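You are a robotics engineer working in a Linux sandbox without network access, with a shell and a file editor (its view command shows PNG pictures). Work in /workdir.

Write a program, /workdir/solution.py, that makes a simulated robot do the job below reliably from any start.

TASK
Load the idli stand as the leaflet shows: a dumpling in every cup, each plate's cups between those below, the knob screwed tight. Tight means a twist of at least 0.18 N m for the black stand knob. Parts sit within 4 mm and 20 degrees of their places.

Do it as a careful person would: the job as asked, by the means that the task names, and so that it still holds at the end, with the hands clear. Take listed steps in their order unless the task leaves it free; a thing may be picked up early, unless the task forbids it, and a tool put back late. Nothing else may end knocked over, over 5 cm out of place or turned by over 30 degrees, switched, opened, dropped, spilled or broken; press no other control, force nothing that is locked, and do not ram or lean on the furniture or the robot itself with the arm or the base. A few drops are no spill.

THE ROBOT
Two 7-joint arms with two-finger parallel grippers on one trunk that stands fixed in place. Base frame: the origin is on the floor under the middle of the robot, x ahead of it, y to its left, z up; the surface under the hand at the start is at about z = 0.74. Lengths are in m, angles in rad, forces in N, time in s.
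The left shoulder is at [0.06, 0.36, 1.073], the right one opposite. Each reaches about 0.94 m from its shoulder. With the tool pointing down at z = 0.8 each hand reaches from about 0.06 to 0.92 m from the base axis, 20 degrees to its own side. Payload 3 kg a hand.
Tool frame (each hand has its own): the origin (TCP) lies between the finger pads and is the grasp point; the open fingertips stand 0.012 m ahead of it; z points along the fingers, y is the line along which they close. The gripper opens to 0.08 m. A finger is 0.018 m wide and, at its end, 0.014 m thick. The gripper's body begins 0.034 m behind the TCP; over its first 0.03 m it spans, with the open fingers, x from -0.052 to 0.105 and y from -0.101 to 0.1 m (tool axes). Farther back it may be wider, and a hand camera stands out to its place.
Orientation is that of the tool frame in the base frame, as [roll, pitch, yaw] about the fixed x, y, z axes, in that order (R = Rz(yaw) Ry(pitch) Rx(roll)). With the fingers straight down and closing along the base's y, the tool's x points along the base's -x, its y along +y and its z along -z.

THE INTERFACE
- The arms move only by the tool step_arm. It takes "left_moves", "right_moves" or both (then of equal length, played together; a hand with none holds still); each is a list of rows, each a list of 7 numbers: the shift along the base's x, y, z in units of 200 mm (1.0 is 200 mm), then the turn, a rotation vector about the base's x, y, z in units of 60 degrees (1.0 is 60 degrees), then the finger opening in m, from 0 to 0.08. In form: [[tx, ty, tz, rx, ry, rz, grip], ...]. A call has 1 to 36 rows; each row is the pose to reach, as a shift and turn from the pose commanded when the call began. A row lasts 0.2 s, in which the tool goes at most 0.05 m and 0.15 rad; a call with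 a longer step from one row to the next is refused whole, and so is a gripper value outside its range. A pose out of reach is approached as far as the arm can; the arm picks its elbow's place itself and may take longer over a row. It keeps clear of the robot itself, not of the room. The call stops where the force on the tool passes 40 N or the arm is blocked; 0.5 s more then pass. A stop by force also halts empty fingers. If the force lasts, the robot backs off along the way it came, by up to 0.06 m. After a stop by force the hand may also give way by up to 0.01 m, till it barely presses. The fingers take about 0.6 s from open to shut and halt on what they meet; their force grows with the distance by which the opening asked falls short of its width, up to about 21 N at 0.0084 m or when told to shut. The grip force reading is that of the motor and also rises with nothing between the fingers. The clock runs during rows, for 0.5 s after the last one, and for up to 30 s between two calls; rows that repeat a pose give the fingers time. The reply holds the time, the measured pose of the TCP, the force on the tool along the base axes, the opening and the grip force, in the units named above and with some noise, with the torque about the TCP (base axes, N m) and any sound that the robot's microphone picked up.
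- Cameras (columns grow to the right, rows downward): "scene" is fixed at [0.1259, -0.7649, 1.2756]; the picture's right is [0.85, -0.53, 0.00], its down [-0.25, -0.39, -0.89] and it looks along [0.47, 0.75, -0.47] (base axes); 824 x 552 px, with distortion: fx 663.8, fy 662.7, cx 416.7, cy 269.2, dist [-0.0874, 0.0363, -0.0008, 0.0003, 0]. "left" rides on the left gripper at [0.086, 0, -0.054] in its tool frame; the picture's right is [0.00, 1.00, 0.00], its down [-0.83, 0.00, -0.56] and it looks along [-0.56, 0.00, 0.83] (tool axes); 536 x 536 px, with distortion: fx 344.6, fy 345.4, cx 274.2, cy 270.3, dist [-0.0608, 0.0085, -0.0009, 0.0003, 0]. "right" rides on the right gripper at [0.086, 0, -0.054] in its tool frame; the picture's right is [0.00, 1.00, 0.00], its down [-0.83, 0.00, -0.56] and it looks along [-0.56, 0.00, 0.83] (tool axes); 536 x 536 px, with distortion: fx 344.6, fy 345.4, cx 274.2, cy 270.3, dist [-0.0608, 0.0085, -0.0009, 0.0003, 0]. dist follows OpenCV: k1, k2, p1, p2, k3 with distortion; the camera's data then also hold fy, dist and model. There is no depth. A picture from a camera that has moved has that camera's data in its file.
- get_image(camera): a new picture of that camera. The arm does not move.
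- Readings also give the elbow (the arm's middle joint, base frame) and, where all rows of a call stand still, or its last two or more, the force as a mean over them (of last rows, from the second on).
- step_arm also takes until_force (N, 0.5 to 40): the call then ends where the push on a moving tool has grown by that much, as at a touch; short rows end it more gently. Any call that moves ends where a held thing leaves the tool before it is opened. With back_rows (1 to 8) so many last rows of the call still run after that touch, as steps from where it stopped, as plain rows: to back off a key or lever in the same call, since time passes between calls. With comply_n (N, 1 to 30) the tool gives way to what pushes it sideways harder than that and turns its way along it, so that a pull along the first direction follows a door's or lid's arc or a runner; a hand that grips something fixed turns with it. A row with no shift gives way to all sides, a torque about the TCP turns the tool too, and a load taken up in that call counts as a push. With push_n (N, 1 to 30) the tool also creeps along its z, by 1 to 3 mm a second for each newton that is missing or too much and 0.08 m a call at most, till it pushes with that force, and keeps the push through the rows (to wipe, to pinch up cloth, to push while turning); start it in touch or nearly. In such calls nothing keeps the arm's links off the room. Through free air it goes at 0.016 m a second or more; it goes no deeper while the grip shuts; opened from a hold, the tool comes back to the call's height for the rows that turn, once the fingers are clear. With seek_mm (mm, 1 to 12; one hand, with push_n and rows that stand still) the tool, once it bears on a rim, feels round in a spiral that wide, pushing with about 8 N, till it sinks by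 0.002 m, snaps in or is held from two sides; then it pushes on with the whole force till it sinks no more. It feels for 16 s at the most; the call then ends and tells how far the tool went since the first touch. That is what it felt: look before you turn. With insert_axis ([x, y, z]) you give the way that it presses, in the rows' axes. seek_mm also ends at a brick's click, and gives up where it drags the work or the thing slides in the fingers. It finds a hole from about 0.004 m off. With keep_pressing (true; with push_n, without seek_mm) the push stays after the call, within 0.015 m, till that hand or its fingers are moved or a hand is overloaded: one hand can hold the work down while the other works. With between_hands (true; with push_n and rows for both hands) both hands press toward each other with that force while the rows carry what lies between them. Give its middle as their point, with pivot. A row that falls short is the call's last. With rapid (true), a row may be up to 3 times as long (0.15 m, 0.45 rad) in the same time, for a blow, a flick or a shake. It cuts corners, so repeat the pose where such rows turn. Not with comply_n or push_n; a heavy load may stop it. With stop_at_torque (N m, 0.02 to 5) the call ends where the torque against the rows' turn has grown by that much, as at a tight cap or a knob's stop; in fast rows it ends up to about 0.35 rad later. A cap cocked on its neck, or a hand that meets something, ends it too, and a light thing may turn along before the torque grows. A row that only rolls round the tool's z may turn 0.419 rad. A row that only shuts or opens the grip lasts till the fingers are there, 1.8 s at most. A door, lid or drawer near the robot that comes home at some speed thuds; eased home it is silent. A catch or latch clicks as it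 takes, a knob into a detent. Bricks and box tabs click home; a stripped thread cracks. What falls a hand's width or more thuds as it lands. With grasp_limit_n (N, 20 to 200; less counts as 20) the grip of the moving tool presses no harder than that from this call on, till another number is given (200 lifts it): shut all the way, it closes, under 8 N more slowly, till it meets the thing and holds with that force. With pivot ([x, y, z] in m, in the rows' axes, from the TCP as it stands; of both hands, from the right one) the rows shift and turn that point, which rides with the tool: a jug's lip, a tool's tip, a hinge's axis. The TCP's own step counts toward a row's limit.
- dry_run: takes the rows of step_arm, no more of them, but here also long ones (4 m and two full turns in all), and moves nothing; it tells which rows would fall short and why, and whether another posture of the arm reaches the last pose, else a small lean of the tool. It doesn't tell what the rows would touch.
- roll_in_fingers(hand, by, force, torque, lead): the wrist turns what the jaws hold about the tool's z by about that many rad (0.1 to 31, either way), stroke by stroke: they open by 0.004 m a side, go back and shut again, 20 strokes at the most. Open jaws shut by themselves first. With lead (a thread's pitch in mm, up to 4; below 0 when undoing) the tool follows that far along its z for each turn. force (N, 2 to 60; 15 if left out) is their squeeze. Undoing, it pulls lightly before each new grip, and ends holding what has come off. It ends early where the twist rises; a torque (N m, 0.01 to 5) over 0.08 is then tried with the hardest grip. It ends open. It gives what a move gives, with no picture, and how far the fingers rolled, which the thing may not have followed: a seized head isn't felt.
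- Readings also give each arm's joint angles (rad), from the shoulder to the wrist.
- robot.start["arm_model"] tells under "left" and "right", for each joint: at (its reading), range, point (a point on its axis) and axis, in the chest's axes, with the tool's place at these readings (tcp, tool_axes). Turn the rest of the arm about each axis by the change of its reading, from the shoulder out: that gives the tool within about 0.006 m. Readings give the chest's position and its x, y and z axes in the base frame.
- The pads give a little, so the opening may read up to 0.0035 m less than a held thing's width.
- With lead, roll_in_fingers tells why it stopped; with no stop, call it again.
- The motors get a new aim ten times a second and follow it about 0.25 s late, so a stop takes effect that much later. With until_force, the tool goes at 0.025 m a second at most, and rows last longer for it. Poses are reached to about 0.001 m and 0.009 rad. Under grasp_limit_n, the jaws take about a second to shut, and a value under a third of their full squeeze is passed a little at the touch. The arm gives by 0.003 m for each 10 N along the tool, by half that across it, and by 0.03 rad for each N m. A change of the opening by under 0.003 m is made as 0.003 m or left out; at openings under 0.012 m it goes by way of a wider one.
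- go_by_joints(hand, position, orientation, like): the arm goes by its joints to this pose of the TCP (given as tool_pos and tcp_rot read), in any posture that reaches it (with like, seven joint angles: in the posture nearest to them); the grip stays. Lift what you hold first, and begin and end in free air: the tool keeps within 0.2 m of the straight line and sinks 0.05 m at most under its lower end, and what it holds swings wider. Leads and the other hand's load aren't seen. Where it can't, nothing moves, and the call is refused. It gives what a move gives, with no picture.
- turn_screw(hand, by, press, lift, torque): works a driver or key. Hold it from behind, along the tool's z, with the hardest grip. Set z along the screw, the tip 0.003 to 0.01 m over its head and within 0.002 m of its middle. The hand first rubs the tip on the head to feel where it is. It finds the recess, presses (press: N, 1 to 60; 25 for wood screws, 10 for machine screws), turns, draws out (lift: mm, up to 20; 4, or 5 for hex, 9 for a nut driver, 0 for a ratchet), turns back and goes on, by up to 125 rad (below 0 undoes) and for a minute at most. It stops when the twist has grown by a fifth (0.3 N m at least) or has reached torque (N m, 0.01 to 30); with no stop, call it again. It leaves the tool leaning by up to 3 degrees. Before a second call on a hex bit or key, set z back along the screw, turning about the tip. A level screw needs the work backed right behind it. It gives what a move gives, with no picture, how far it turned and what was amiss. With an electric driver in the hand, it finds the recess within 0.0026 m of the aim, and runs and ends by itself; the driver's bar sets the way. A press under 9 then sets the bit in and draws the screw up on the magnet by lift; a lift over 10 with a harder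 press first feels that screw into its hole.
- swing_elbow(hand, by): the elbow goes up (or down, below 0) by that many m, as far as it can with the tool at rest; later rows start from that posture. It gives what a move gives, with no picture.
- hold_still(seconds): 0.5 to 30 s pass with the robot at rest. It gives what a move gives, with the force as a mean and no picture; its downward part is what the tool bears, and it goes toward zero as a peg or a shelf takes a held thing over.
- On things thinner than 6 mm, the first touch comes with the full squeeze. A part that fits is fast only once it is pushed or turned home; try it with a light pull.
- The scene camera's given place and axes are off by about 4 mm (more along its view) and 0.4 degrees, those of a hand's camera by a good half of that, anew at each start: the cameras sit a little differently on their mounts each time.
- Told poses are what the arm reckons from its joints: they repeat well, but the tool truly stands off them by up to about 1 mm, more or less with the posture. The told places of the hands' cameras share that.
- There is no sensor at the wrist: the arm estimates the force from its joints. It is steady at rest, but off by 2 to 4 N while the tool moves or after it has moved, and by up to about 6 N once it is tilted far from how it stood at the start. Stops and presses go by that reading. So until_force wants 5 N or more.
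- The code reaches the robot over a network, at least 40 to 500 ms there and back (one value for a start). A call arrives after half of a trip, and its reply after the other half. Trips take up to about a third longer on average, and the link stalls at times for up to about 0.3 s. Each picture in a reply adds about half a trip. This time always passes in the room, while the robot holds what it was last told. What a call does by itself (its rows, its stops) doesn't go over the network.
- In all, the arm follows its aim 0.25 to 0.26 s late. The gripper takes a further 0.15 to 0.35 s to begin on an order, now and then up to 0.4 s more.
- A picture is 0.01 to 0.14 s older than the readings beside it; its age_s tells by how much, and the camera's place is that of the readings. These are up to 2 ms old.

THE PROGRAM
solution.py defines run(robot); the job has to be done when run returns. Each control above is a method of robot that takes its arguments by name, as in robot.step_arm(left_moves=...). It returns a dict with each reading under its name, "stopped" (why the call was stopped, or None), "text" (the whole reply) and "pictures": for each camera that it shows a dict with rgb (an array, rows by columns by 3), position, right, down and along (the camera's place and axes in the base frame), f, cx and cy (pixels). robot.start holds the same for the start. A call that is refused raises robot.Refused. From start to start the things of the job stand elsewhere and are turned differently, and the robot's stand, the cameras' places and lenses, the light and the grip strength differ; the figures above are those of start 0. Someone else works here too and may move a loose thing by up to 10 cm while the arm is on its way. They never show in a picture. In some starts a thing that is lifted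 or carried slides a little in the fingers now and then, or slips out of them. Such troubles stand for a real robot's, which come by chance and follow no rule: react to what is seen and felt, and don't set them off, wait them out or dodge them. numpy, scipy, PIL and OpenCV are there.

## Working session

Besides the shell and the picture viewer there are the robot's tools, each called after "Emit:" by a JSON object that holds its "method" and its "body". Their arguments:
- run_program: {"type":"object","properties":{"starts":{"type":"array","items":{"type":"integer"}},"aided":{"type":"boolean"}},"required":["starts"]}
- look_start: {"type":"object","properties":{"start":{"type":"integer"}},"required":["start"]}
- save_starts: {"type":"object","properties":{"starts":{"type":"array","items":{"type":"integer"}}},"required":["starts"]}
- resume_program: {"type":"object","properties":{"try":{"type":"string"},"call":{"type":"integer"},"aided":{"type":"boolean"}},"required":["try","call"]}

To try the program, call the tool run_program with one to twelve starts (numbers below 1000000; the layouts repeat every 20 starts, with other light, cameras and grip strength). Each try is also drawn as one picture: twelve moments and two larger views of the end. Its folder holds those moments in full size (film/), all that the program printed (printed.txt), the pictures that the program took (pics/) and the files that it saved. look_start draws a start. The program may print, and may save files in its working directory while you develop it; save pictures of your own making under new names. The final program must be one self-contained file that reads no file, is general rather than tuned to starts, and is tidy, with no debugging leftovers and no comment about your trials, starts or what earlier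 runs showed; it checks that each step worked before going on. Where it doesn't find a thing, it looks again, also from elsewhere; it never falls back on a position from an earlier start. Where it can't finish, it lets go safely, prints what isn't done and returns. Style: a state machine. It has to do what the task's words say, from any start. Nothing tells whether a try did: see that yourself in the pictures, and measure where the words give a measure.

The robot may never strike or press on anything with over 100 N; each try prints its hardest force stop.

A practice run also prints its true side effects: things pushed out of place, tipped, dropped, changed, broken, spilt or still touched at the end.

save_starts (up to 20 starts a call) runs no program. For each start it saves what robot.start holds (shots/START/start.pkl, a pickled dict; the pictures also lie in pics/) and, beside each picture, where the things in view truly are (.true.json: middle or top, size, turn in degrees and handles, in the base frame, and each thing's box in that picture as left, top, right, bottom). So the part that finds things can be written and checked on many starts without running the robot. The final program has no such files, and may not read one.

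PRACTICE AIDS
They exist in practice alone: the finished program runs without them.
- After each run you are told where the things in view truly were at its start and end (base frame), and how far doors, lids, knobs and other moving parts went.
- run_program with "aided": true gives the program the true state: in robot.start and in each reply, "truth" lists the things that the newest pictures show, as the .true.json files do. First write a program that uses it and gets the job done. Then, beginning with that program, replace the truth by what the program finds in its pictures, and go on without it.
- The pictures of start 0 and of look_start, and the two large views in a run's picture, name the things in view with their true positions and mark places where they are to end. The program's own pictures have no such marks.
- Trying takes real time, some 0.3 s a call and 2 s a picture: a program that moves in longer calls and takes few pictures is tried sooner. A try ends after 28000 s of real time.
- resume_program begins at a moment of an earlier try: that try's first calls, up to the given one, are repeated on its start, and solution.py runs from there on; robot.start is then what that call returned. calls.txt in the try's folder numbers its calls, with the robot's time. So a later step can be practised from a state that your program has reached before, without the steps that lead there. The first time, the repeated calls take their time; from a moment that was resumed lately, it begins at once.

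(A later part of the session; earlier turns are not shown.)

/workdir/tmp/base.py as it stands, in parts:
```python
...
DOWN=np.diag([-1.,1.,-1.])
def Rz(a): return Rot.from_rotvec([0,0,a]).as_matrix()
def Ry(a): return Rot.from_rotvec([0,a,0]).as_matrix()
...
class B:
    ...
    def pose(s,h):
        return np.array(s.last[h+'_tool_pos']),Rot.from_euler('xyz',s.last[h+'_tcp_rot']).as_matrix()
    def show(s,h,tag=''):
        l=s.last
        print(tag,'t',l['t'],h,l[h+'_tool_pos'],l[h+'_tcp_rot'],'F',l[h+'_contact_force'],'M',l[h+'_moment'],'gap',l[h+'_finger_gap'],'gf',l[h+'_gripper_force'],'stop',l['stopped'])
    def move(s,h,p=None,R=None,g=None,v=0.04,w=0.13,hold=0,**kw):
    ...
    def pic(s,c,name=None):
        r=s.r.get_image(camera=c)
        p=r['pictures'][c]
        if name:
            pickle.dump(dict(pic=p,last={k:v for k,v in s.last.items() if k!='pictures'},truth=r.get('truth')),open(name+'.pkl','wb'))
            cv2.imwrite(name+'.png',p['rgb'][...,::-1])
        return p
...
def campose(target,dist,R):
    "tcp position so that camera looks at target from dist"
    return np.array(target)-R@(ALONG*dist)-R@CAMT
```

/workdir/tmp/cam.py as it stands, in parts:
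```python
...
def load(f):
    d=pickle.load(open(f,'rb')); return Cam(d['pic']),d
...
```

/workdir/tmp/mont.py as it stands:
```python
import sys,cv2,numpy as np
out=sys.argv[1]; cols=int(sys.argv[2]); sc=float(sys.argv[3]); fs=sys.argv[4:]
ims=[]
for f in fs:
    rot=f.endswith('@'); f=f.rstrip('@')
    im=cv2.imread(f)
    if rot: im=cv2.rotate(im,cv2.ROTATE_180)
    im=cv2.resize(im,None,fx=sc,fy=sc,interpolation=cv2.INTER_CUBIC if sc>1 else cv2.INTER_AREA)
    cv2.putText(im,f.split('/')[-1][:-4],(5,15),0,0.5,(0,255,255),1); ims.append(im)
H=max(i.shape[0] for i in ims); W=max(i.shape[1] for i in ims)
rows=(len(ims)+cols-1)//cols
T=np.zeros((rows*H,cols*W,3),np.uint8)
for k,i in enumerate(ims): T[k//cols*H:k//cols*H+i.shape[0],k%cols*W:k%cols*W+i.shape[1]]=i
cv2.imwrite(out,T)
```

Emit:
{"method": "run_program", "body": {"starts": [0], "aided": true}}

```text
start 0: the program ran to its end; ended at 62 s after 46 calls; force stops 0; side effects: none; picture: runs/006_start0/film.png
truly, at the start (base frame, m): idli stand middle [0.54, 0.061, 0.826], turned -84.0 degrees; idli plate middle [0.47, 0.426, 0.756], turned -90.0 degrees; rice dumpling middle [0.522, 0.299, 0.761], turned -90.0 degrees; rice dumpling middle [0.597, 0.299, 0.761], turned -40.0 degrees; rice dumpling middle [0.672, 0.299, 0.761], turned 10.0 degrees; steel spacer middle [0.432, 0.297, 0.754], turned -90.0 degrees; idli plate middle [0.47, -0.286, 0.756], turned -75.0 degrees; rice dumpling middle [0.522, -0.159, 0.761], turned -70.0 degrees; rice dumpling middle [0.597, -0.159, 0.761], turned -20.0 degrees; rice dumpling middle [0.672, -0.159, 0.761], turned 30.0 degrees; steel spacer middle [0.432, -0.157, 0.754], turned -90.0 degrees; idli plate middle [0.644, 0.426,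 0.756], turned -60.0 degrees; rice dumpling middle [0.522, 0.229, 0.761], turned -50.0 degrees; rice dumpling middle [0.597, 0.229, 0.761], turned 0.0 degrees; rice dumpling middle [0.672, 0.229, 0.761], turned 50.0 degrees; steel spacer middle [0.437, 0.146, 0.75], turned 112.0 degrees
truly, at the end (base frame, m): idli stand middle [0.54, 0.061, 0.826], turned -84.0 degrees; idli plate middle [0.541, 0.061, 0.77], turned -91.0 degrees; rice dumpling middle [0.522, 0.299, 0.761], turned -90.0 degrees; rice dumpling middle [0.597, 0.299, 0.761], turned -40.0 degrees; rice dumpling middle [0.672, 0.299, 0.761], turned 10.0 degrees; steel spacer middle [0.541, 0.062, 0.792], turned -90.0 degrees; idli plate middle [0.47, -0.286, 0.756], turned -75.0 degrees; rice dumpling middle [0.522, -0.159, 0.761], turned -70.0 degrees; rice dumpling middle [0.597, -0.159, 0.761], turned -20.0 degrees; rice dumpling middle [0.672, -0.159, 0.761], turned 30.0 degrees; steel spacer middle [0.432, -0.157, 0.754], turned -90.0 degrees; idli plate middle [0.644, 0.426, 0.756], turned -60.0 degrees; rice dumpling middle [0.522, 0.229, 0.761], turned -50.0 degrees; rice dumpling middle [0.597, 0.229, 0.761], turned 0.0 degrees; rice dumpling middle [0.672, 0.229, 0.761], turned 50.0 degrees; steel spacer middle [0.437, 0.146, 0.75], turned 112.0 degrees
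1] gap 0.0403 gf 0.0 stop None
[0.113, 0.014, 0.017, 2.733, -2.553, 0.295, -0.344]
move t 38.2 left [0.4318, 0.2974, 0.7649] [-3.141, -0.663, 0.137] F [1.5, 0.5, -0.7] M [0.02, 0.08, 0.0] gap 0.0403 gf 0.0 stop None
move t 39.1 left [0.4324, 0.2969, 0.7669] [-3.134, -0.667, 0.141] F [1.5, 1.0, -1.9] M [-0.01, -0.04, -0.1] gap 0.0403 gf 0.2 stop None
move t 41.1 left [0.432, 0.2965, 0.7666] [-3.136, -0.667, 0.141] F [0.5, 0.6, -1.5] M [0.09, -0.12, -0.06] gap 0.0171 gf 21.6 stop None
move t 42.7 left [0.4319, 0.2976, 0.9602] [3.138, -0.667, 0.147] F [1.6, 0.3, -1.8] M [0.07, -0.07, -0.14] gap 0.0171 gf 20.4 stop None
move t 44.9 left [0.5397, 0.06, 0.9595] [3.14, -0.663, 0.14] F [0.5, 0.9, -2.4] M [0.0, -0.14, -0.09] gap 0.0171 gf 21.1 stop None
[0.021, 0.131, 0.564, 2.334, -1.295, 0.497, -1.318]
move t 46.1 left [0.5412, 0.0614, 0.9403] [3.14, -0.663, 0.14] F [1.8, -0.3, -0.4] M [0.0, 0.09, -0.01] gap 0.0171 gf 20.6 stop None
move t 47.1 left [0.5398, 0.0606, 0.9403] [3.14, -0.663, 0.14] F [2.1, 0.8, -0.8] M [-0.07, 0.04, -0.07] gap 0.0171 gf 20.8 stop None
    idli stand [0.54, 0.061, 0.826] -84.0 0 [0.74, 0.912]
    idli plate [0.541, 0.061, 0.77] -91.0 0 [0.758, 0.782]
    steel spacer [0.54, 0.061, 0.928] -91.0 0 [0.918, 0.938]
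move t 49.4 left [0.5404, 0.0613, 0.9219] [3.14, -0.663, 0.14] F [2.4, 0.9, -1.0] M [0.01, 0.12, -0.03] gap 0.0171 gf 20.8 stop None
move t 55.8 left [0.5407, 0.0611, 0.8156] [3.135, -0.666, 0.143] F [2.9, 0.8, -2.4] M [0.02, -0.07, 0.1] gap 0.0171 gf 21.4 stop stopped in row 29 (left hand): the force on the tool changed by as much as was asked; the commanded pose now lies on the row's line, as far along as the tool got
['stopped in row 29 (left hand): the force on the tool changed']
    idli stand [0.54, 0.061, 0.826] -84.0 0 [0.74, 0.912]
    idli plate [0.541, 0.061, 0.77] -91.0 0 [0.758, 0.782]
    steel spacer [0.541, 0.061, 0.803] -91.0 1 [0.793, 0.813]
move t 58.3 left [0.5406, 0.0611, 0.8157] [-3.14, -0.66, 0.138] F [2.1, 0.3, -3.6] M [0.03, -0.11, 0.11] gap 0.0302 gf 0.1 stop None
move t 59.8 left [0.5404, 0.061, 0.9702] [-3.142, -0.658, 0.138] F [2.5, -0.9, -2.9] M [0.1, -0.02, 0.09] gap 0.0302 gf 0.0 stop None
    idli stand [0.54, 0.061, 0.826] -84.0 0 [0.74, 0.912]
    idli plate [0.541, 0.061, 0.77] -91.0 0 [0.758, 0.782]
    steel spacer [0.541, 0.062, 0.792] -90.0 0 [0.782, 0.802]
move t 62.1 left [0.4701, 0.3261, 0.9596] [3.138, -0.665, 0.145] F [2.6, -0.7, -0.6] M [0.14, 0.11, 0.12] gap 0.0302 gf 0.0 stop None
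```

```bash
cd /workdir; cd runs/006*; head -22 printed.txt | cut -c1-200;  python3 ../../tmp/mont.py ../../tmp/m.png 4 0.9 pre.png lift.png past.png p_above.png p_deep.png p_side.png@ spre.png sp.png s_above.png s_deep.png s_side.png@
```

```text
move t 3.4 right [0.5395, -0.1422, 0.9256] [3.138, 0.901, -1.573] F [0.1, -0.4, 0.8] M [0.29, -0.12, 0.03] gap 0.08 gf 0.1 stop None
move t 5.4 left [0.4703, 0.426, 0.8497] [-3.138, -0.661, -3.14] F [1.5, -1.3, 0.0] M [0.12, 0.11, 0.02] gap 0.04 gf 0.0 stop None
[-0.023, 0.365, -0.106, 2.187, -0.042, 1.25, -0.105]
move t 6.8 left [0.4702, 0.4257, 0.7731] [3.142, -0.662, 3.137] F [0.7, -0.5, 1.0] M [-0.05, -0.04, -0.03] gap 0.04 gf 0.0 stop None
move t 7.6 left [0.4701, 0.4257, 0.7732] [3.136, -0.669, 3.14] F [0.8, -0.6, 0.3] M [-0.01, -0.01, -0.02] gap 0.04 gf 0.0 stop None
move t 9.6 left [0.4701, 0.4258, 0.7731] [3.136, -0.669, -3.135] F [0.9, 0.0, 0.0] M [-0.1, 0.0, 0.0] gap 0.0186 gf 20.6 stop None
move t 11.3 left [0.4694, 0.426, 0.9595] [-3.138, -0.665, 3.135] F [1.4, -0.7, -2.6] M [-0.04, 0.15, 0.08] gap 0.0186 gf 20.9 stop None
move t 14.3 left [0.6505, 0.0617, 0.956] [3.138, -0.658, -3.138] F [-0.1, 1.0, -1.7] M [-0.17, -0.02, 0.05] gap 0.0186 gf 21.1 stop None
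move t 16.0 left [0.5399, 0.0605, 0.9596] [-3.138, -0.665, -3.142] F [1.3, -1.4, -2.3] M [0.09, 0.16, 0.0] gap 0.0186 gf 21.0 stop None
[0.333, 0.546, 0.15, 1.576, 0.218, 1.623, 0.431]
move t 17.2 left [0.5409, 0.0613, 0.9431] [-3.14, -0.667, -3.142] F [-0.6, 0.0, -3.9] M [-0.13, 0.05, 0.07] gap 0.0183 gf 21.0 stop None
move t 18.2 left [0.54, 0.0605, 0.9427] [-3.14, -0.667, -3.142] F [-0.1, 0.1, -3.1] M [-0.14, 0.09, 0.04] gap 0.0183 gf 20.9 stop None
    idli stand [0.54, 0.061, 0.826] -84.0 0 [0.74, 0.912]
    idli plate [0.54, 0.061, 0.921] -91.0 0 [0.909, 0.933]
move t 20.3 left [0.5404, 0.0612, 0.9252] [-3.14, -0.667, -3.142] F [0.9, 0.6, -1.1] M [-0.12, 0.05, 0.22] gap 0.0183 gf 21.1 stop None
move t 26.8 left [0.541, 0.061, 0.8154] [-3.138, -0.667, -3.142] F [1.2, -0.2, -0.8] M [-0.1, 0.15, 0.12] gap 0.0183 gf 21.1 stop stopped in row 29 (left hand): the force on the tool changed by as muc
['stopped in row 29 (left hand): the force on the tool changed']
    idli stand [0.54, 0.061, 0.826] -84.0 0 [0.74, 0.912]
    idli plate [0.541, 0.061, 0.794] -91.0 0 [0.782, 0.806]
move t 29.1 left [0.5409, 0.061, 0.8155] [-3.138, -0.667, -3.142] F [1.0, 0.4, -0.3] M [-0.16, 0.11, 0.12] gap 0.0304 gf 0.0 stop None
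move t 30.5 left [0.5402, 0.0615, 0.9697] [-3.138, -0.665, 3.142] F [2.0, -0.4, -2.9] M [0.02, 0.28, 0.03] gap 0.0304 gf 0.1 stop None
    idli stand [0.54, 0.061, 0.826] -84.0 0 [0.74, 0.912]
```

View /workdir/tmp/m.png

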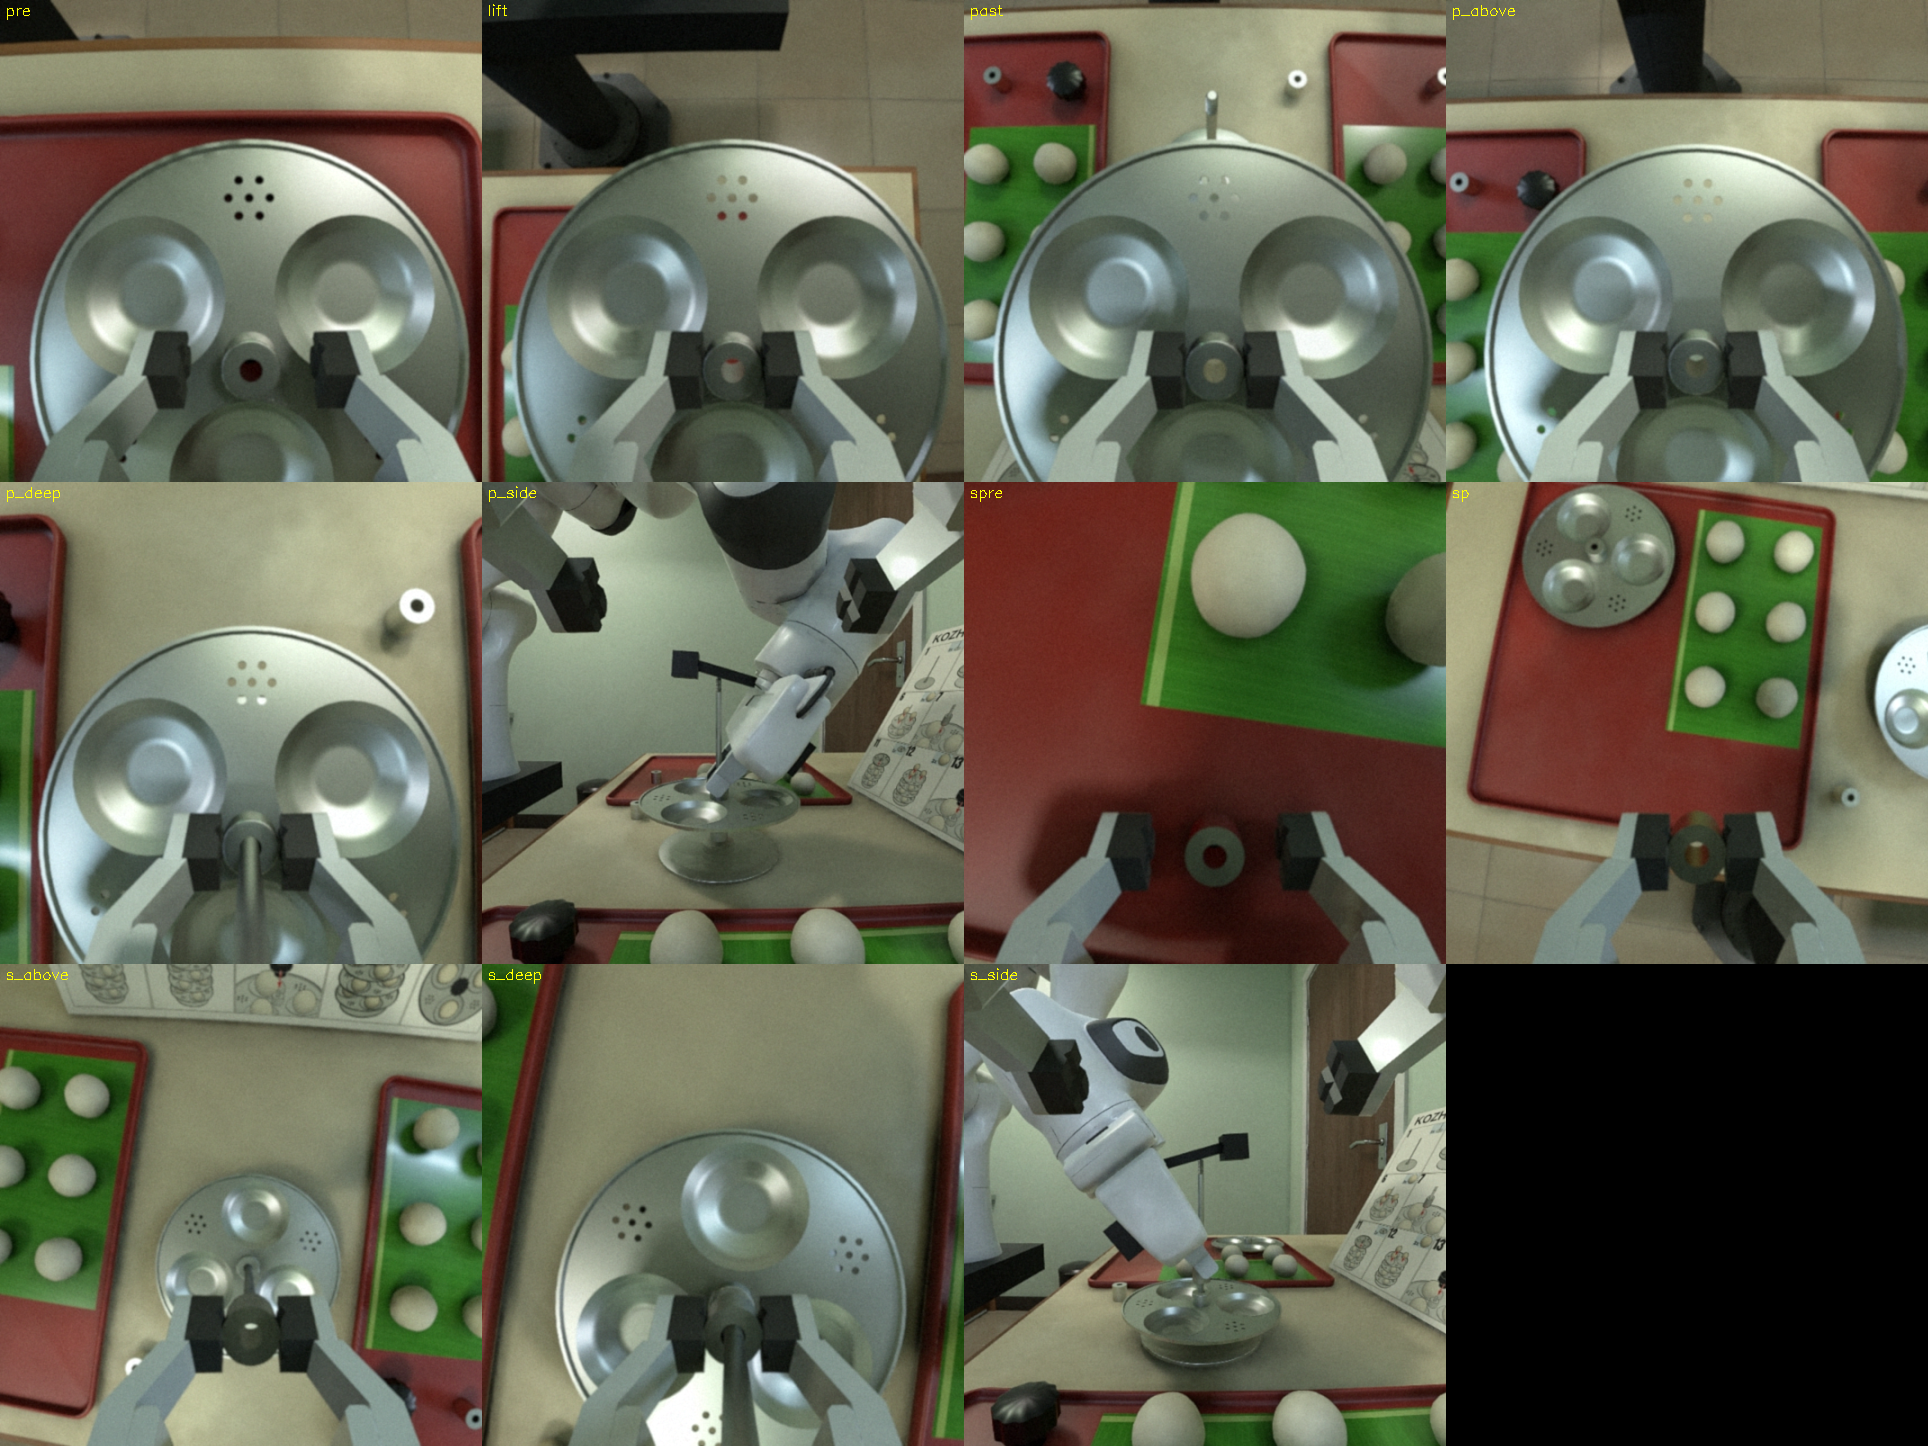

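```bash
cd /workdir; python3 - <<'E'
import pickle
d=pickle.load(open('runs/003_start0/knob_grasp.pkl','rb'))
t=d['truth']; print(type(t))
for x in (t['things'] if isinstance(t,dict) else t): print(x)
E
cat runs/006*/printed.txt | sed -n 24,30p | cut -c1-200
```

```text
<class 'list'>
{'name': 'idli stand', 'centre': [0.54, 0.061, 0.826], 'size': [0.12, 0.12, 0.172], 'yaw': -84.0, 'tilt': 0, 'foot_top_z': [0.74, 0.912]}
{'name': 'idli plate', 'centre': [0.47, 0.426, 0.756], 'size': [0.156, 0.156, 0.024], 'yaw': -90.0, 'tilt': 0, 'foot_top_z': [0.744, 0.768]}
{'name': 'rice dumpling', 'centre': [0.522, 0.299, 0.761], 'size': [0.038, 0.038, 0.034], 'yaw': -90.0, 'tilt': 0, 'foot_top_z': [0.744, 0.778]}
{'name': 'rice dumpling', 'centre': [0.597, 0.299, 0.761], 'size': [0.038, 0.038, 0.034], 'yaw': -40.0, 'tilt': 0, 'foot_top_z': [0.744, 0.778]}
{'name': 'rice dumpling', 'centre': [0.672, 0.299, 0.761], 'size': [0.038, 0.038, 0.034], 'yaw': 10.0, 'tilt': 0, 'foot_top_z': [0.744, 0.778]}
{'name': 'steel spacer', 'centre': [0.432, 0.297, 0.754], 'size': [0.018, 0.018, 0.02], 'yaw': -90.0, 'tilt': 0, 'foot_top_z': [0.744, 0.764]}
{'name': 'idli plate', 'centre': [0.47, -0.286, 0.756], 'size': [0.156, 0.156, 0.024], 'yaw': -75.0, 'tilt': 0, 'foot_top_z': [0.744, 0.768]}
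{'name': 'rice dumpling', 'centre': [0.522, -0.159, 0.761], 'size': [0.038, 0.038, 0.034], 'yaw': -70.0, 'tilt': 0, 'foot_top_z': [0.744, 0.778]}
{'name': 'rice dumpling', 'centre': [0.597, -0.159, 0.761], 'size': [0.038, 0.038, 0.034], 'yaw': -20.0, 'tilt': 0, 'foot_top_z': [0.744, 0.778]}
{'name': 'rice dumpling', 'centre': [0.672, -0.159, 0.761], 'size': [0.038, 0.038, 0.034], 'yaw': 30.0, 'tilt': 0, 'foot_top_z': [0.744, 0.778]}
{'name': 'steel spacer', 'centre': [0.432, -0.157, 0.754], 'size': [0.018, 0.018, 0.02], 'yaw': -90.0, 'tilt': 0, 'foot_top_z': [0.744, 0.764]}
{'name': 'idli plate', 'centre': [0.644, 0.426, 0.756], 'size': [0.156, 0.156, 0.024], 'yaw': -60.0, 'tilt': 0, 'foot_top_z': [0.744, 0.768]}
{'name': 'rice dumpling', 'centre': [0.522, 0.229, 0.761], 'size': [0.038, 0.038, 0.034], 'yaw': -50.0, 'tilt': 0, 'foot_top_z': [0.744, 0.778]}
{'name': 'rice dumpling', 'centre': [0.597, 0.229, 0.761], 'size': [0.038, 0.038, 0.034], 'yaw': 0.0, 'tilt': 0, 'foot_top_z': [0.744, 0.778]}
{'name': 'rice dumpling', 'centre': [0.672, 0.229, 0.761], 'size': [0.038, 0.038, 0.034], 'yaw': 50.0, 'tilt': 0, 'foot_top_z': [0.744, 0.778]}
{'name': 'steel spacer', 'centre': [0.437, 0.146, 0.75], 'size': [0.018, 0.018, 0.02], 'yaw': 112.0, 'tilt': 0, 'foot_top_z': [0.74, 0.76]}
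move t 33.6 left [0.4, 0.3, 0.9703] [-3.138, -0.663, 1.635] F [2.4, -0.5, 0.3] M [0.12, 0.09, 0.3] gap 0.0304 gf 0.1 stop None
move t 36.6 left [0.4324, 0.297, 0.8504] [3.133, -0.658, 0.15] F [1.6, 0.0, -1.4] M [0.07, -0.02, 0.11] gap 0.0403 gf 0.0 stop None
[0.113, 0.014, 0.017, 2.733, -2.553, 0.295, -0.344]
move t 38.2 left [0.4318, 0.2974, 0.7649] [-3.141, -0.663, 0.137] F [1.5, 0.5, -0.7] M [0.02, 0.08, 0.0] gap 0.0403 gf 0.0 stop None
move t 39.1 left [0.4324, 0.2969, 0.7669] [-3.134, -0.667, 0.141] F [1.5, 1.0, -1.9] M [-0.01, -0.04, -0.1] gap 0.0403 gf 0.2 stop None
move t 41.1 left [0.432, 0.2965, 0.7666] [-3.136, -0.667, 0.141] F [0.5, 0.6, -1.5] M [0.09, -0.12, -0.06] gap 0.0171 gf 21.6 stop None
move t 42.7 left [0.4319, 0.2976, 0.9602] [3.138, -0.667, 0.147] F [1.6, 0.3, -1.8] M [0.07, -0.07, -0.14] gap 0.0171 gf 20.4 stop None
```

View /workdir/runs/006_start0/film.png

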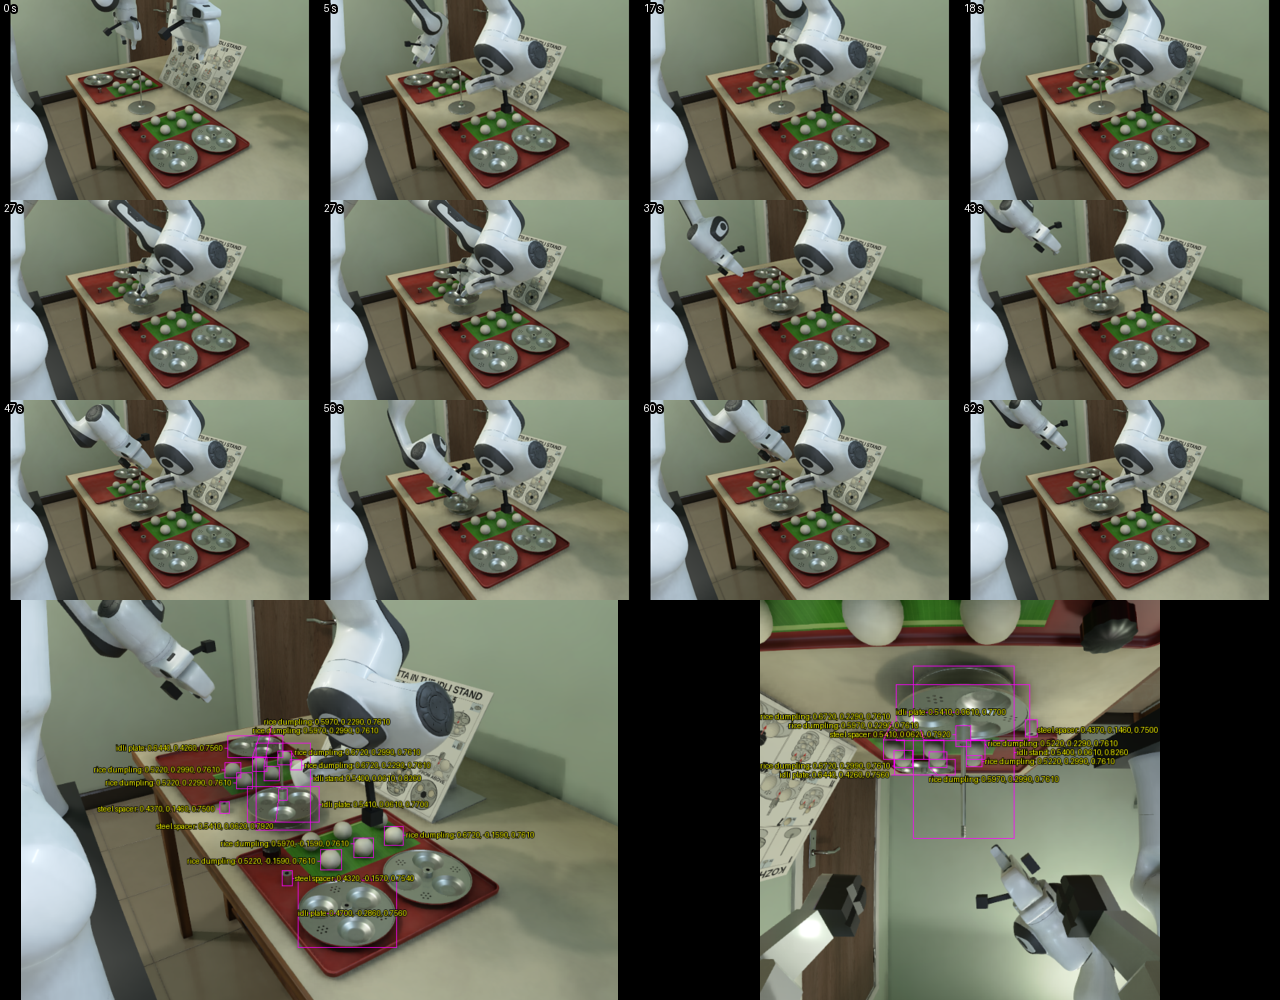

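```bash
cd /workdir; cat tmp/base.py > solution.py; cat >> solution.py <<'E'
def run(robot):
    b=B(robot)
    S=np.array([0.5403,0.061]); D=np.radians
    b.show=lambda h,tag='': None if tag=='move' else B.show(b,h,tag)
    def snd():
        x=[l[:300] for l in b.last['text'].split('\n') if not l.startswith(('left_','right_','chest','t:','left j','right j'))]
        if x: print(x)
    def tr(n=''):
        r=robot.get_image(camera='scene'); 
        print('   ',[(t['name'][-6:],t['centre'],t['yaw'],t['tilt']) for t in r['truth'] if np.hypot(*(np.array(t['centre'][:2])-S))<0.08 and n in t['name']])
    def fine(h,p,R):
        for k in range(4):
            b.move(h,p,R,hold=1)
            if np.linalg.norm(b.pose(h)[0]-p)<0.0003: break
    def thread(h,zb,depth,R,offs=[(0,0)]):
        for o in offs:
            fine(h,np.array([*(S+np.array(o)/1000),0.912+zb+0.006]),R)
            p,_=b.pose(h)
            b.move(h,[p[0],p[1],0.912+zb-0.012],None,v=0.003,until_force=6); b.show(h,f'poke {o} {p}'); tr('stand')
            if o!=(0,0): b.move(h,p,v=0.005)
        if b.last['stopped']:
            b.move(h,None,None,hold=3,push_n=5,seek_mm=3,insert_axis=[0,0,-1]); snd()
        p,_=b.pose(h)
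        b.move(h,[p[0],p[1],depth],None,v=0.004,until_force=6); b.show(h,'deep')
        b.move(h,None,None,0.03,hold=4); snd()
        p,_=b.pose(h)
        b.move(h,[p[0],p[1],0.97]); tr()
    def pick(h,xy,z,R,g0=0.04,g=0):
        b.move(h,[*xy,0.97],R,g0); b.move(h,[*xy,0.80],R); fine(h,np.array([*xy,z]),R)
        b.move(h,None,None,g,hold=3); b.show(h,'grip'); b.move(h,[*xy,0.97],R)
    L=Ry(D(38))@DOWN
    pick('left',(0.47,0.426),0.773,L); b.move('left',[*S,0.97],L); thread('left',0.027,0.82,L,[(1,0),(1.5,0),(-1.5,0),(0,1.5),(0,-1.5),(2.2,0),(0,2.2),(0,0)])
    for d,a,yaw,g in [((0.522,0.299),0,-35,0.036),((0.597,0.299),240,-85,0.035),((0.672,0.299),120,-205,0.034)]:
        c=S+0.044*np.array([np.cos(D(a)),np.sin(D(a))]); R=Rz(D(yaw))@Ry(D(12))@DOWN
        if yaw<-170: b.move('left',[*d,0.97],Rz(D(-110))@DOWN)
        pick('left',d,0.766,R,0.052,g); b.move('left',[*c,0.97],R); b.move('left',[*c,0.80],R); b.move('left',[*c,0.785],R,v=0.005,until_force=6); b.show('left','dump'); b.pic('left',f'd{a}')
        b.move('left',None,None,0.046,hold=3); snd(); b.move('left',[*c,0.97],R); tr()
    b.move('left',[0.45,0.2,0.97],Rz(D(-100))@DOWN)
    pick('left',(0.432,0.297),0.759,DOWN); b.move('left',[*S,0.97]); thread('left',0.015,0.88,DOWN,[(1,0),(1.5,0),(-1.5,0),(0,1.5),(0,-1.5),(2.2,0),(0,0)])
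    pick('left',(0.644,0.426),0.773,L); b.move('left',[*S,0.97],Rz(D(30))@L); thread('left',0.027,0.828,Rz(D(30))@L)
    pick('left',(0.437,0.146),0.755,Rz(D(-35))@DOWN); b.move('left',[*S,0.97]); thread('left',0.015,0.88,DOWN)
    b.move('left',[0.45,0.35,1.0],DOWN)
    pick('right',(0.47,-0.286),0.773,L); b.move('right',[*S,0.97],Rz(D(-15))@L); thread('right',0.027,0.868,Rz(D(-15))@L)
    pick('right',(0.432,-0.157),0.759,Rz(D(45))@DOWN); b.move('right',[*S,0.97],DOWN); thread('right',0.015,0.88,DOWN)
    pick('right',(0.644,-0.286),0.773,L); b.move('right',[*S,0.98],Rz(D(15))@L); thread('right',0.029,0.908,Rz(D(15))@L)
    for k,(p,R) in enumerate([([0.432,-0.082,0.81],L),([0.482,-0.082,0.81],L),([0.432,-0.082,0.81],Rz(D(90))@L),([0.432,-0.082,0.80],DOWN)]):
        if k==0: b.move('right',[0.432,-0.082,0.97],R)
        b.move('right',p,R,0.05); b.pic('right',f'knob{k}')
    R=Rz(-np.pi/2)@Ry(-0.9)@DOWN
    pick('right',(0.432,-0.082),0.772,DOWN,0.05); b.pic('right','knob_held')
    b.move('left',campose([0.54,0.061,0.92],0.25,R),R)
    fine('right',np.array([*S,0.96]),DOWN); b.pic('left','knob_side')
E
```

```text
(no output)
```

Emit:
{"method": "run_program", "body": {"starts": [0], "aided": true}}

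```text
start 0: the program ran to its end; ended at 379 s after 288 calls; force stops 2, the hardest at 45 N; side effects: idli knob is still touched; picture: runs/007_start0/film.png
truly, at the start (base frame, m): idli stand middle [0.54, 0.061, 0.826], turned -84.0 degrees; idli plate middle [0.47, 0.426, 0.756], turned -90.0 degrees; rice dumpling middle [0.522, 0.299, 0.761], turned -90.0 degrees; rice dumpling middle [0.597, 0.299, 0.761], turned -40.0 degrees; rice dumpling middle [0.672, 0.299, 0.761], turned 10.0 degrees; steel spacer middle [0.432, 0.297, 0.754], turned -90.0 degrees; idli plate middle [0.47, -0.286, 0.756], turned -75.0 degrees; rice dumpling middle [0.522, -0.159, 0.761], turned -70.0 degrees; rice dumpling middle [0.597, -0.159, 0.761], turned -20.0 degrees; rice dumpling middle [0.672, -0.159, 0.761], turned 30.0 degrees; steel spacer middle [0.432, -0.157, 0.754], turned -90.0 degrees; idli plate middle [0.644, 0.426, 0.756], turned -60.0 degrees; rice dumpling middle [0.522, 0.229, 0.761], turned -50.0 degrees; rice dumpling middle [0.597, 0.229, 0.761], turned 0.0 degrees; rice dumpling middle [0.672, 0.229, 0.761], turned 50.0 degrees; steel spacer middle [0.437, 0.146, 0.75], turned 112.0 degrees
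truly, at the end (base frame, m): idli stand middle [0.569, 0.089, 0.826], turned -81.0 degrees; idli plate middle [0.465, 0.414, 0.756], turned -90.0 degrees; rice dumpling middle [0.654, 0.073, 0.757], turned -81.0 degrees; rice dumpling middle [0.597, 0.299, 0.761], turned -40.0 degrees; rice dumpling middle [0.504, 0.166, 0.757], turned 4.0 degrees; idli plate middle [0.569, 0.088, 0.83], turned -86.0 degrees; rice dumpling middle [0.522, -0.159, 0.761], turned -70.0 degrees; rice dumpling middle [0.597, -0.159, 0.761], turned -20.0 degrees; rice dumpling middle [0.672, -0.159, 0.761], turned 30.0 degrees; idli plate middle [0.569, 0.088, 0.79], turned -34.0 degrees; rice dumpling middle [0.522, 0.229, 0.761], turned -50.0 degrees; rice dumpling middle [0.597, 0.229, 0.761], turned 0.0 degrees; rice dumpling middle [0.672, 0.229, 0.761], turned 50.0 degrees; idli plate middle [0.57, 0.089, 0.87], turned -15.0 degrees; rice dumpling middle [0.522, -0.089, 0.761], turned -30.0 degrees; rice dumpling middle [0.597, -0.089, 0.761], turned 20.0 degrees
nd', [0.541, 0.061, 0.826], -84.0, 0), (' plate', [0.541, 0.061, 0.79], -38.0, 0), ('spacer', [0.541, 0.061, 0.812], 148.0, 0)]
grip t 277.8 right [0.4698, -0.2858, 0.7728] [-3.14, -0.663, 3.14] F [0.4, 0.5, -1.3] M [0.01, 0.19, -0.03] gap 0.018 gf 20.8 stop None
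poke (0, 0) [0.5408 0.0607 0.9456] t 287.8 right [0.5406, 0.0609, 0.927] [-3.135, -0.663, 2.88] F [0.2, 0.4, 0.9] M [0.03, -0.14, 0.11] gap 0.018 gf 20.9 stop None
    [(' stand', [0.541, 0.061, 0.826], -84.0, 0)]
deep t 291.6 right [0.5405, 0.061, 0.8682] [-3.135, -0.663, 2.882] F [-0.7, -0.5, 0.5] M [0.18, -0.02, -0.04] gap 0.018 gf 20.7 stop None
['stops so far: 2, the hardest at 45 N']
    [(' stand', [0.541, 0.061, 0.826], -84.0, 0), (' plate', [0.54, 0.061, 0.83], -90.0, 0), (' plate', [0.541, 0.061, 0.79], -38.0, 0), ('spacer', [0.541, 0.061, 0.812], 148.0, 0)]
grip t 305.3 right [0.4315, -0.1573, 0.759] [-3.14, 0.003, -2.363] F [-1.6, 1.3, -0.4] M [0.46, -0.21, -0.26] gap 0.0174 gf 21.1 stop None
poke (0, 0) [0.5404 0.0609 0.9335] t 316.7 right [0.5409, 0.0609, 0.9146] [-3.141, -0.002, 3.14] F [0.9, 0.0, -0.3] M [0.03, 0.02, -0.22] gap 0.0174 gf 20.6 stop None
    [(' stand', [0.541, 0.061, 0.826], -84.0, 0)]
deep t 319.2 right [0.5403, 0.0605, 0.8799] [-3.141, -0.002, 3.14] F [-1.2, -1.7, 1.2] M [0.29, -0.2, 0.05] gap 0.0174 gf 21.0 stop None
['stops so far: 2, the hardest at 45 N']
    [(' stand', [0.541, 0.061, 0.826], -84.0, 0), (' plate', [0.54, 0.061, 0.83], -90.0, 0), ('spacer', [0.541, 0.061, 0.852], -135.0, 0), (' plate', [0.541, 0.061, 0.79], -38.0, 0), ('spacer', [0.541, 0.061, 0.812], 148.0, 0)]
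grip t 334.1 right [0.6437, -0.2865, 0.7733] [3.135, -0.66, -3.138] F [1.5, 1.1, 0.0] M [0.07, 0.14, -0.12] gap 0.0186 gf 21.0 stop None
poke (0, 0) [0.5402 0.0611 0.9471] t 341.5 right [0.5404, 0.0609, 0.9291] [-3.14, -0.663, -2.878] F [-0.5, 0.4, 0.0] M [0.32, -0.13, 0.14] gap 0.0186 gf 21.3 stop None
    [(' stand', [0.541, 0.061, 0.826], -84.0, 0)]
deep t 343.4 right [0.5401, 0.0608, 0.9079] [-3.14, -0.663, -2.878] F [0.6, -0.8, -1.2] M [0.27, 0.34, -0.12] gap 0.0186 gf 20.9 stop None
['stops so far: 2, the hardest at 45 N']
    [(' stand', [0.541, 0.061, 0.826], -84.0, 0), (' plate', [0.54, 0.061, 0.83], -90.0, 0), (' plate', [0.541, 0.061, 0.79], -38.0, 0), ('spacer', [0.541, 0.061, 0.812], 148.0, 0), (' plate', [0.54, 0.061, 0.87], -30.0, 0)]
grip t 368.4 right [0.4321, -0.0818, 0.7717] [-3.138, 0.0, 3.142] F [-1.8, -1.6, -0.3] M [0.41, -0.34, -0.25] gap 0.0331 gf 20.9 stop None
```

```bash
cd /workdir; cd runs/007*; head -62 printed.txt | sed 's/stopped in row.*/STOP/' | cut -c1-260; tail -3 calls.txt;  python3 ../../tmp/mont.py ../../tmp/m.png 3 0.9 d0.png d240.png d120.png knob0.png knob1.png knob2.png knob3.png knob_held.png knob_side.png@
```

```text
grip t 9.2 left [0.4744, 0.4234, 0.783] [-3.14, -0.658, 3.136] F [0.3, -3.8, 29.2] M [-0.55, 0.22, 0.04] gap 0.0 gf 15.8 stop None
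poke (1, 0) [0.5417 0.0611 0.9455] t 19.7 left [0.5418, 0.0608, 0.9274] [-3.138, -0.665, 3.14] F [1.3, 2.6, 2.4] M [-0.16, -0.03, 0.27] gap 0.0 gf 15.6 stop STOP
    [(' stand', [0.54, 0.061, 0.826], -84.0, 0)]
poke (1.5, 0) [0.5418 0.0611 0.9448] t 26.1 left [0.542, 0.0608, 0.9275] [3.137, -0.66, -3.138] F [0.4, 0.0, 1.0] M [-0.01, -0.04, 0.18] gap 0.0 gf 15.4 stop None
    [(' stand', [0.54, 0.061, 0.826], -84.0, 0)]
poke (-1.5, 0) [0.5392 0.0609 0.9453] t 33.8 left [0.5391, 0.0609, 0.9275] [-3.138, -0.665, 3.139] F [1.4, 1.4, 1.2] M [-0.1, 0.09, 0.22] gap 0.0 gf 15.7 stop None
    [(' stand', [0.54, 0.061, 0.826], -84.0, 0)]
poke (0, 1.5) [0.54   0.0634 0.9454] t 41.4 left [0.5407, 0.063, 0.9275] [-3.142, -0.663, -3.14] F [-2.7, -0.1, 1.1] M [-0.08, -0.14, 0.15] gap 0.0 gf 16.1 stop None
    [(' stand', [0.54, 0.061, 0.826], -84.0, 0)]
poke (0, -1.5) [0.5403 0.0595 0.9449] t 45.8 left [0.5404, 0.0593, 0.9275] [-3.142, -0.663, -3.14] F [-0.1, -1.3, 2.6] M [0.0, -0.2, -0.01] gap 0.0 gf 16.5 stop None
    [(' stand', [0.54, 0.061, 0.826], -84.0, 0)]
poke (2.2, 0) [0.5424 0.0605 0.9444] t 53.1 left [0.5428, 0.0606, 0.9274] [3.142, -0.663, -3.14] F [0.6, -0.6, 2.6] M [0.01, -0.04, 0.13] gap 0.0 gf 15.7 stop None
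    [(' stand', [0.54, 0.061, 0.826], -84.0, 0)]
poke (0, 2.2) [0.5398 0.0635 0.9448] t 60.5 left [0.54, 0.063, 0.9276] [-3.133, -0.667, 3.129] F [-0.5, -1.7, -0.4] M [0.04, 0.06, 0.08] gap 0.0 gf 15.6 stop None
    [(' stand', [0.54, 0.061, 0.826], -84.0, 0)]
poke (0, 0) [0.5404 0.0618 0.9454] t 68.1 left [0.5407, 0.0614, 0.9275] [3.142, -0.663, -3.14] F [-0.2, 0.2, 1.0] M [0.03, 0.03, 0.06] gap 0.0 gf 16.1 stop None
    [(' stand', [0.54, 0.061, 0.826], -84.0, 0)]
deep t 69.3 left [0.5407, 0.0615, 0.9275] [3.142, -0.663, -3.138] F [0.4, -0.2, -0.5] M [0.04, -0.01, 0.03] gap 0.0 gf 15.0 stop STOP
['stops so far: 2, the hardest at 45 N']
    [(' stand', [0.54, 0.061, 0.826], -84.0, 0)]
grip t 81.7 left [0.5214, 0.299, 0.7661] [-3.14, -0.21, 2.525] F [0.1, -1.3, -1.4] M [0.18, -0.02, 0.06] gap 0.0362 gf 0.7 stop None
dump t 88.4 left [0.5841, 0.0607, 0.7852] [3.141, -0.205, 2.529] F [2.0, 0.0, -1.8] M [-0.03, 0.21, 0.16] gap 0.0362 gf 1.6 stop None
['stops so far: 2, the hardest at 45 N']
    [(' stand', [0.54, 0.061, 0.826], -84.0, 0)]
grip t 102.4 left [0.5968, 0.2987, 0.7656] [3.138, -0.213, 1.663] F [3.3, -0.2, -1.9] M [-0.01, 0.19, 0.25] gap 0.0296 gf 9.2 stop None
dump t 109.3 left [0.5181, 0.0232, 0.7856] [3.131, -0.21, 1.66] F [0.3, 0.6, -2.1] M [0.02, 0.03, 0.13] gap 0.0354 gf 0.0 stop None
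['stops so far: 2, the hardest at 45 N']
    [(' stand', [0.54, 0.061, 0.826], -84.0, 0)]
grip t 126.5 left [0.6727, 0.2988, 0.7662] [-3.141, -0.206, -0.441] F [0.9, 0.4, -1.9] M [-0.08, 0.04, -0.01] gap 0.0348 gf 1.1 stop None
dump t 133.5 left [0.5182, 0.0997, 0.7849] [-3.141, -0.211, -0.436] F [1.8, 0.3, -1.7] M [-0.04, 0.11, 0.06] gap 0.0348 gf 1.0 stop None
['stops so far: 2, the hardest at 45 N']
    [(' stand', [0.54, 0.061, 0.826], -84.0, 0)]
grip t 152.1 left [0.4322, 0.2968, 0.759] [3.14, 0.002, 3.136] F [0.9, 0.7, -1.4] M [0.01, 0.02, 0.0] gap 0.0174 gf 20.6 stop None
poke (1, 0) [0.542  0.0611 0.933 ] t 162.0 left [0.541, 0.0607, 0.9252] [-3.136, -0.003, 3.134] F [-0.6, 0.6, -1.9] M [-0.15, -0.1, -0.03] gap 0.0174 gf 20.9 stop STOP
    [(' stand', [0.54, 0.061, 0.826], -84.0, 0)]
poke (1.5, 0) [0.5423 0.0617 0.9325] t 168.6 left [0.5422, 0.0621, 0.9266] [3.14, 0.0, -3.14] F [0.8, 0.9, -1.4] M [0.0, 0.03, 0.1] gap 0.0174 gf 21.0 stop STOP
    [(' stand', [0.54, 0.061, 0.826], -84.0, 0)]
poke (-1.5, 0) [0.5389 0.0611 0.9328] t 174.6 left [0.5395, 0.0609, 0.9156] [-3.141, 0.0, -3.14] F [1.8, 0.1, -1.8] M [0.01, 0.11, 0.02] gap 0.0174 gf 20.9 stop None
    [(' stand', [0.54, 0.061, 0.826], -84.0, 0)]
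poke (0, 1.5) [0.5401 0.0624 0.9325] t 182.0 left [0.5403, 0.0629, 0.9153] [3.142, 0.0, -3.14] F [0.8, -0.4, -1.2] M [0.03, 0.03, 0.09] gap 0.0174 gf 20.9 stop None
    [(' stand', [0.541, 0.062, 0.826], -84.0, 0)]
poke (0, -1.5) [0.5403 0.0585 0.9338] t 189.3 left [0.541, 0.0588, 0.9266] [3.142, 0.0, -3.14] F [0.6, 0.5, -1.9] M [-0.03, 0.03, 0.06] gap 0.0174 gf 20.6 stop STOP
    [(' stand', [0.541, 0.062, 0.826], -84.0, 0)]
poke (2.2, 0) [0.5424 0.0607 0.9332] t 196.5 left [0.5425, 0.061, 0.9143] [3.141, 0.0, -3.138] F [0.3, 1.1, -3.3] M [-0.07, 0.03, 0.01] gap 0.0174 gf 20.7 stop None
    [(' stand', [0.542, 0.061, 0.826], -84.0, 0)]
poke (0, 0) [0.5394 0.061  0.933 ] t 204.4 left [0.54, 0.0613, 0.9146] [-3.142, 0.0, -3.138] F [1.1, -2.7, -1.3] M [0.25, 0.0, 0.05] gap 0.0174 gf 21.1 stop None
    [(' stand', [0.542, 0.061, 0.826], -84.0, 0)]
deep t 207.0 left [0.5396, 0.0614, 0.8801] [-3.142, 0.0, -3.138] F [0.5, -1.7, -1.0] M [0.09, 0.01, 0.09] gap 0.0174 gf 21.0 stop None
['heard: thud', 'stops so far: 2, the hardest at 45 N']
    [(' stand', [0.541, 0.061, 0.826], -84.0, 0), ('spacer', [0.54, 0.061, 0.772], -89.0, 0)]
grip t 220.5 left [0.6435, 0.4259, 0.7734] [3.14, -0.663, 3.135] F [0.5, -2.0, -1.5] M [0.11, 0.03, -0.05] gap 0.018 gf 20.8 stop None
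poke (0, 0) [0.5404 0.0612 0.9453] t 230.8 left [0.5409, 0.0608, 0.9262] [-3.138, -0.661, -2.616] F [0.1, 1.5, -2.6] M [-0.2, 0.06, 0.18] gap 0.0174 gf 20.8 stop None
    [(' stand', [0.541, 0.061, 0.826], -84.0, 0)]
deep t 236.5 left [0.5404, 0.0609, 0.828] [-3.138, -0.662, -2.618] F [-0.4, -0.5, -3.0] M [0.07, 0.02, 0.07] gap 0.0171 gf 21.1 stop None
['stops so far: 2, the hardest at 45 N']
    [(' stand', [0.541, 0.061, 0.826], -84.0, 0), (' plate', [0.541, 0.061, 0.79], -38.0, 0)]
grip t 250.2 left [0.4372, 0.1463, 0.7552] [3.14, 0.002, 2.532] F [1.8, 0.0, -1.0] M [0.11, 0.12, 0.02] gap 0.0171 gf 21.1 stop None
poke (0, 0) [0.5407 0.061  0.9333] t 260.3 left [0.5412, 0.061, 0.9143] [3.14, -0.003, -3.14] F [1.2, 1.6, -1.1] M [-0.15, 0.09, 0.09] gap 0.0171 gf 20.5 stop None
    [(' stand', [0.541, 0.061, 0.826], -84.0, 0)]
deep t 262.9 left [0.5412, 0.0607, 0.8806] [3.14, -0.003, -3.14] F [1.5, -1.7, -0.6] M [0.2, 0.13, 0.05] gap 0.0171 gf 21.6 stop None
['stops so far: 2, the hardest at 45 N']
    [(' stand', [0.541, 0.061, 0.826], -84.0, 0), (' plate', [0.541, 0.061, 0.79], -38.0, 0), ('spacer', [0.541, 0.061, 0.812], 148.0, 0)]
286 377.5 s step_arm
287 378.5 s step_arm
288 378.6 s get_image
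```

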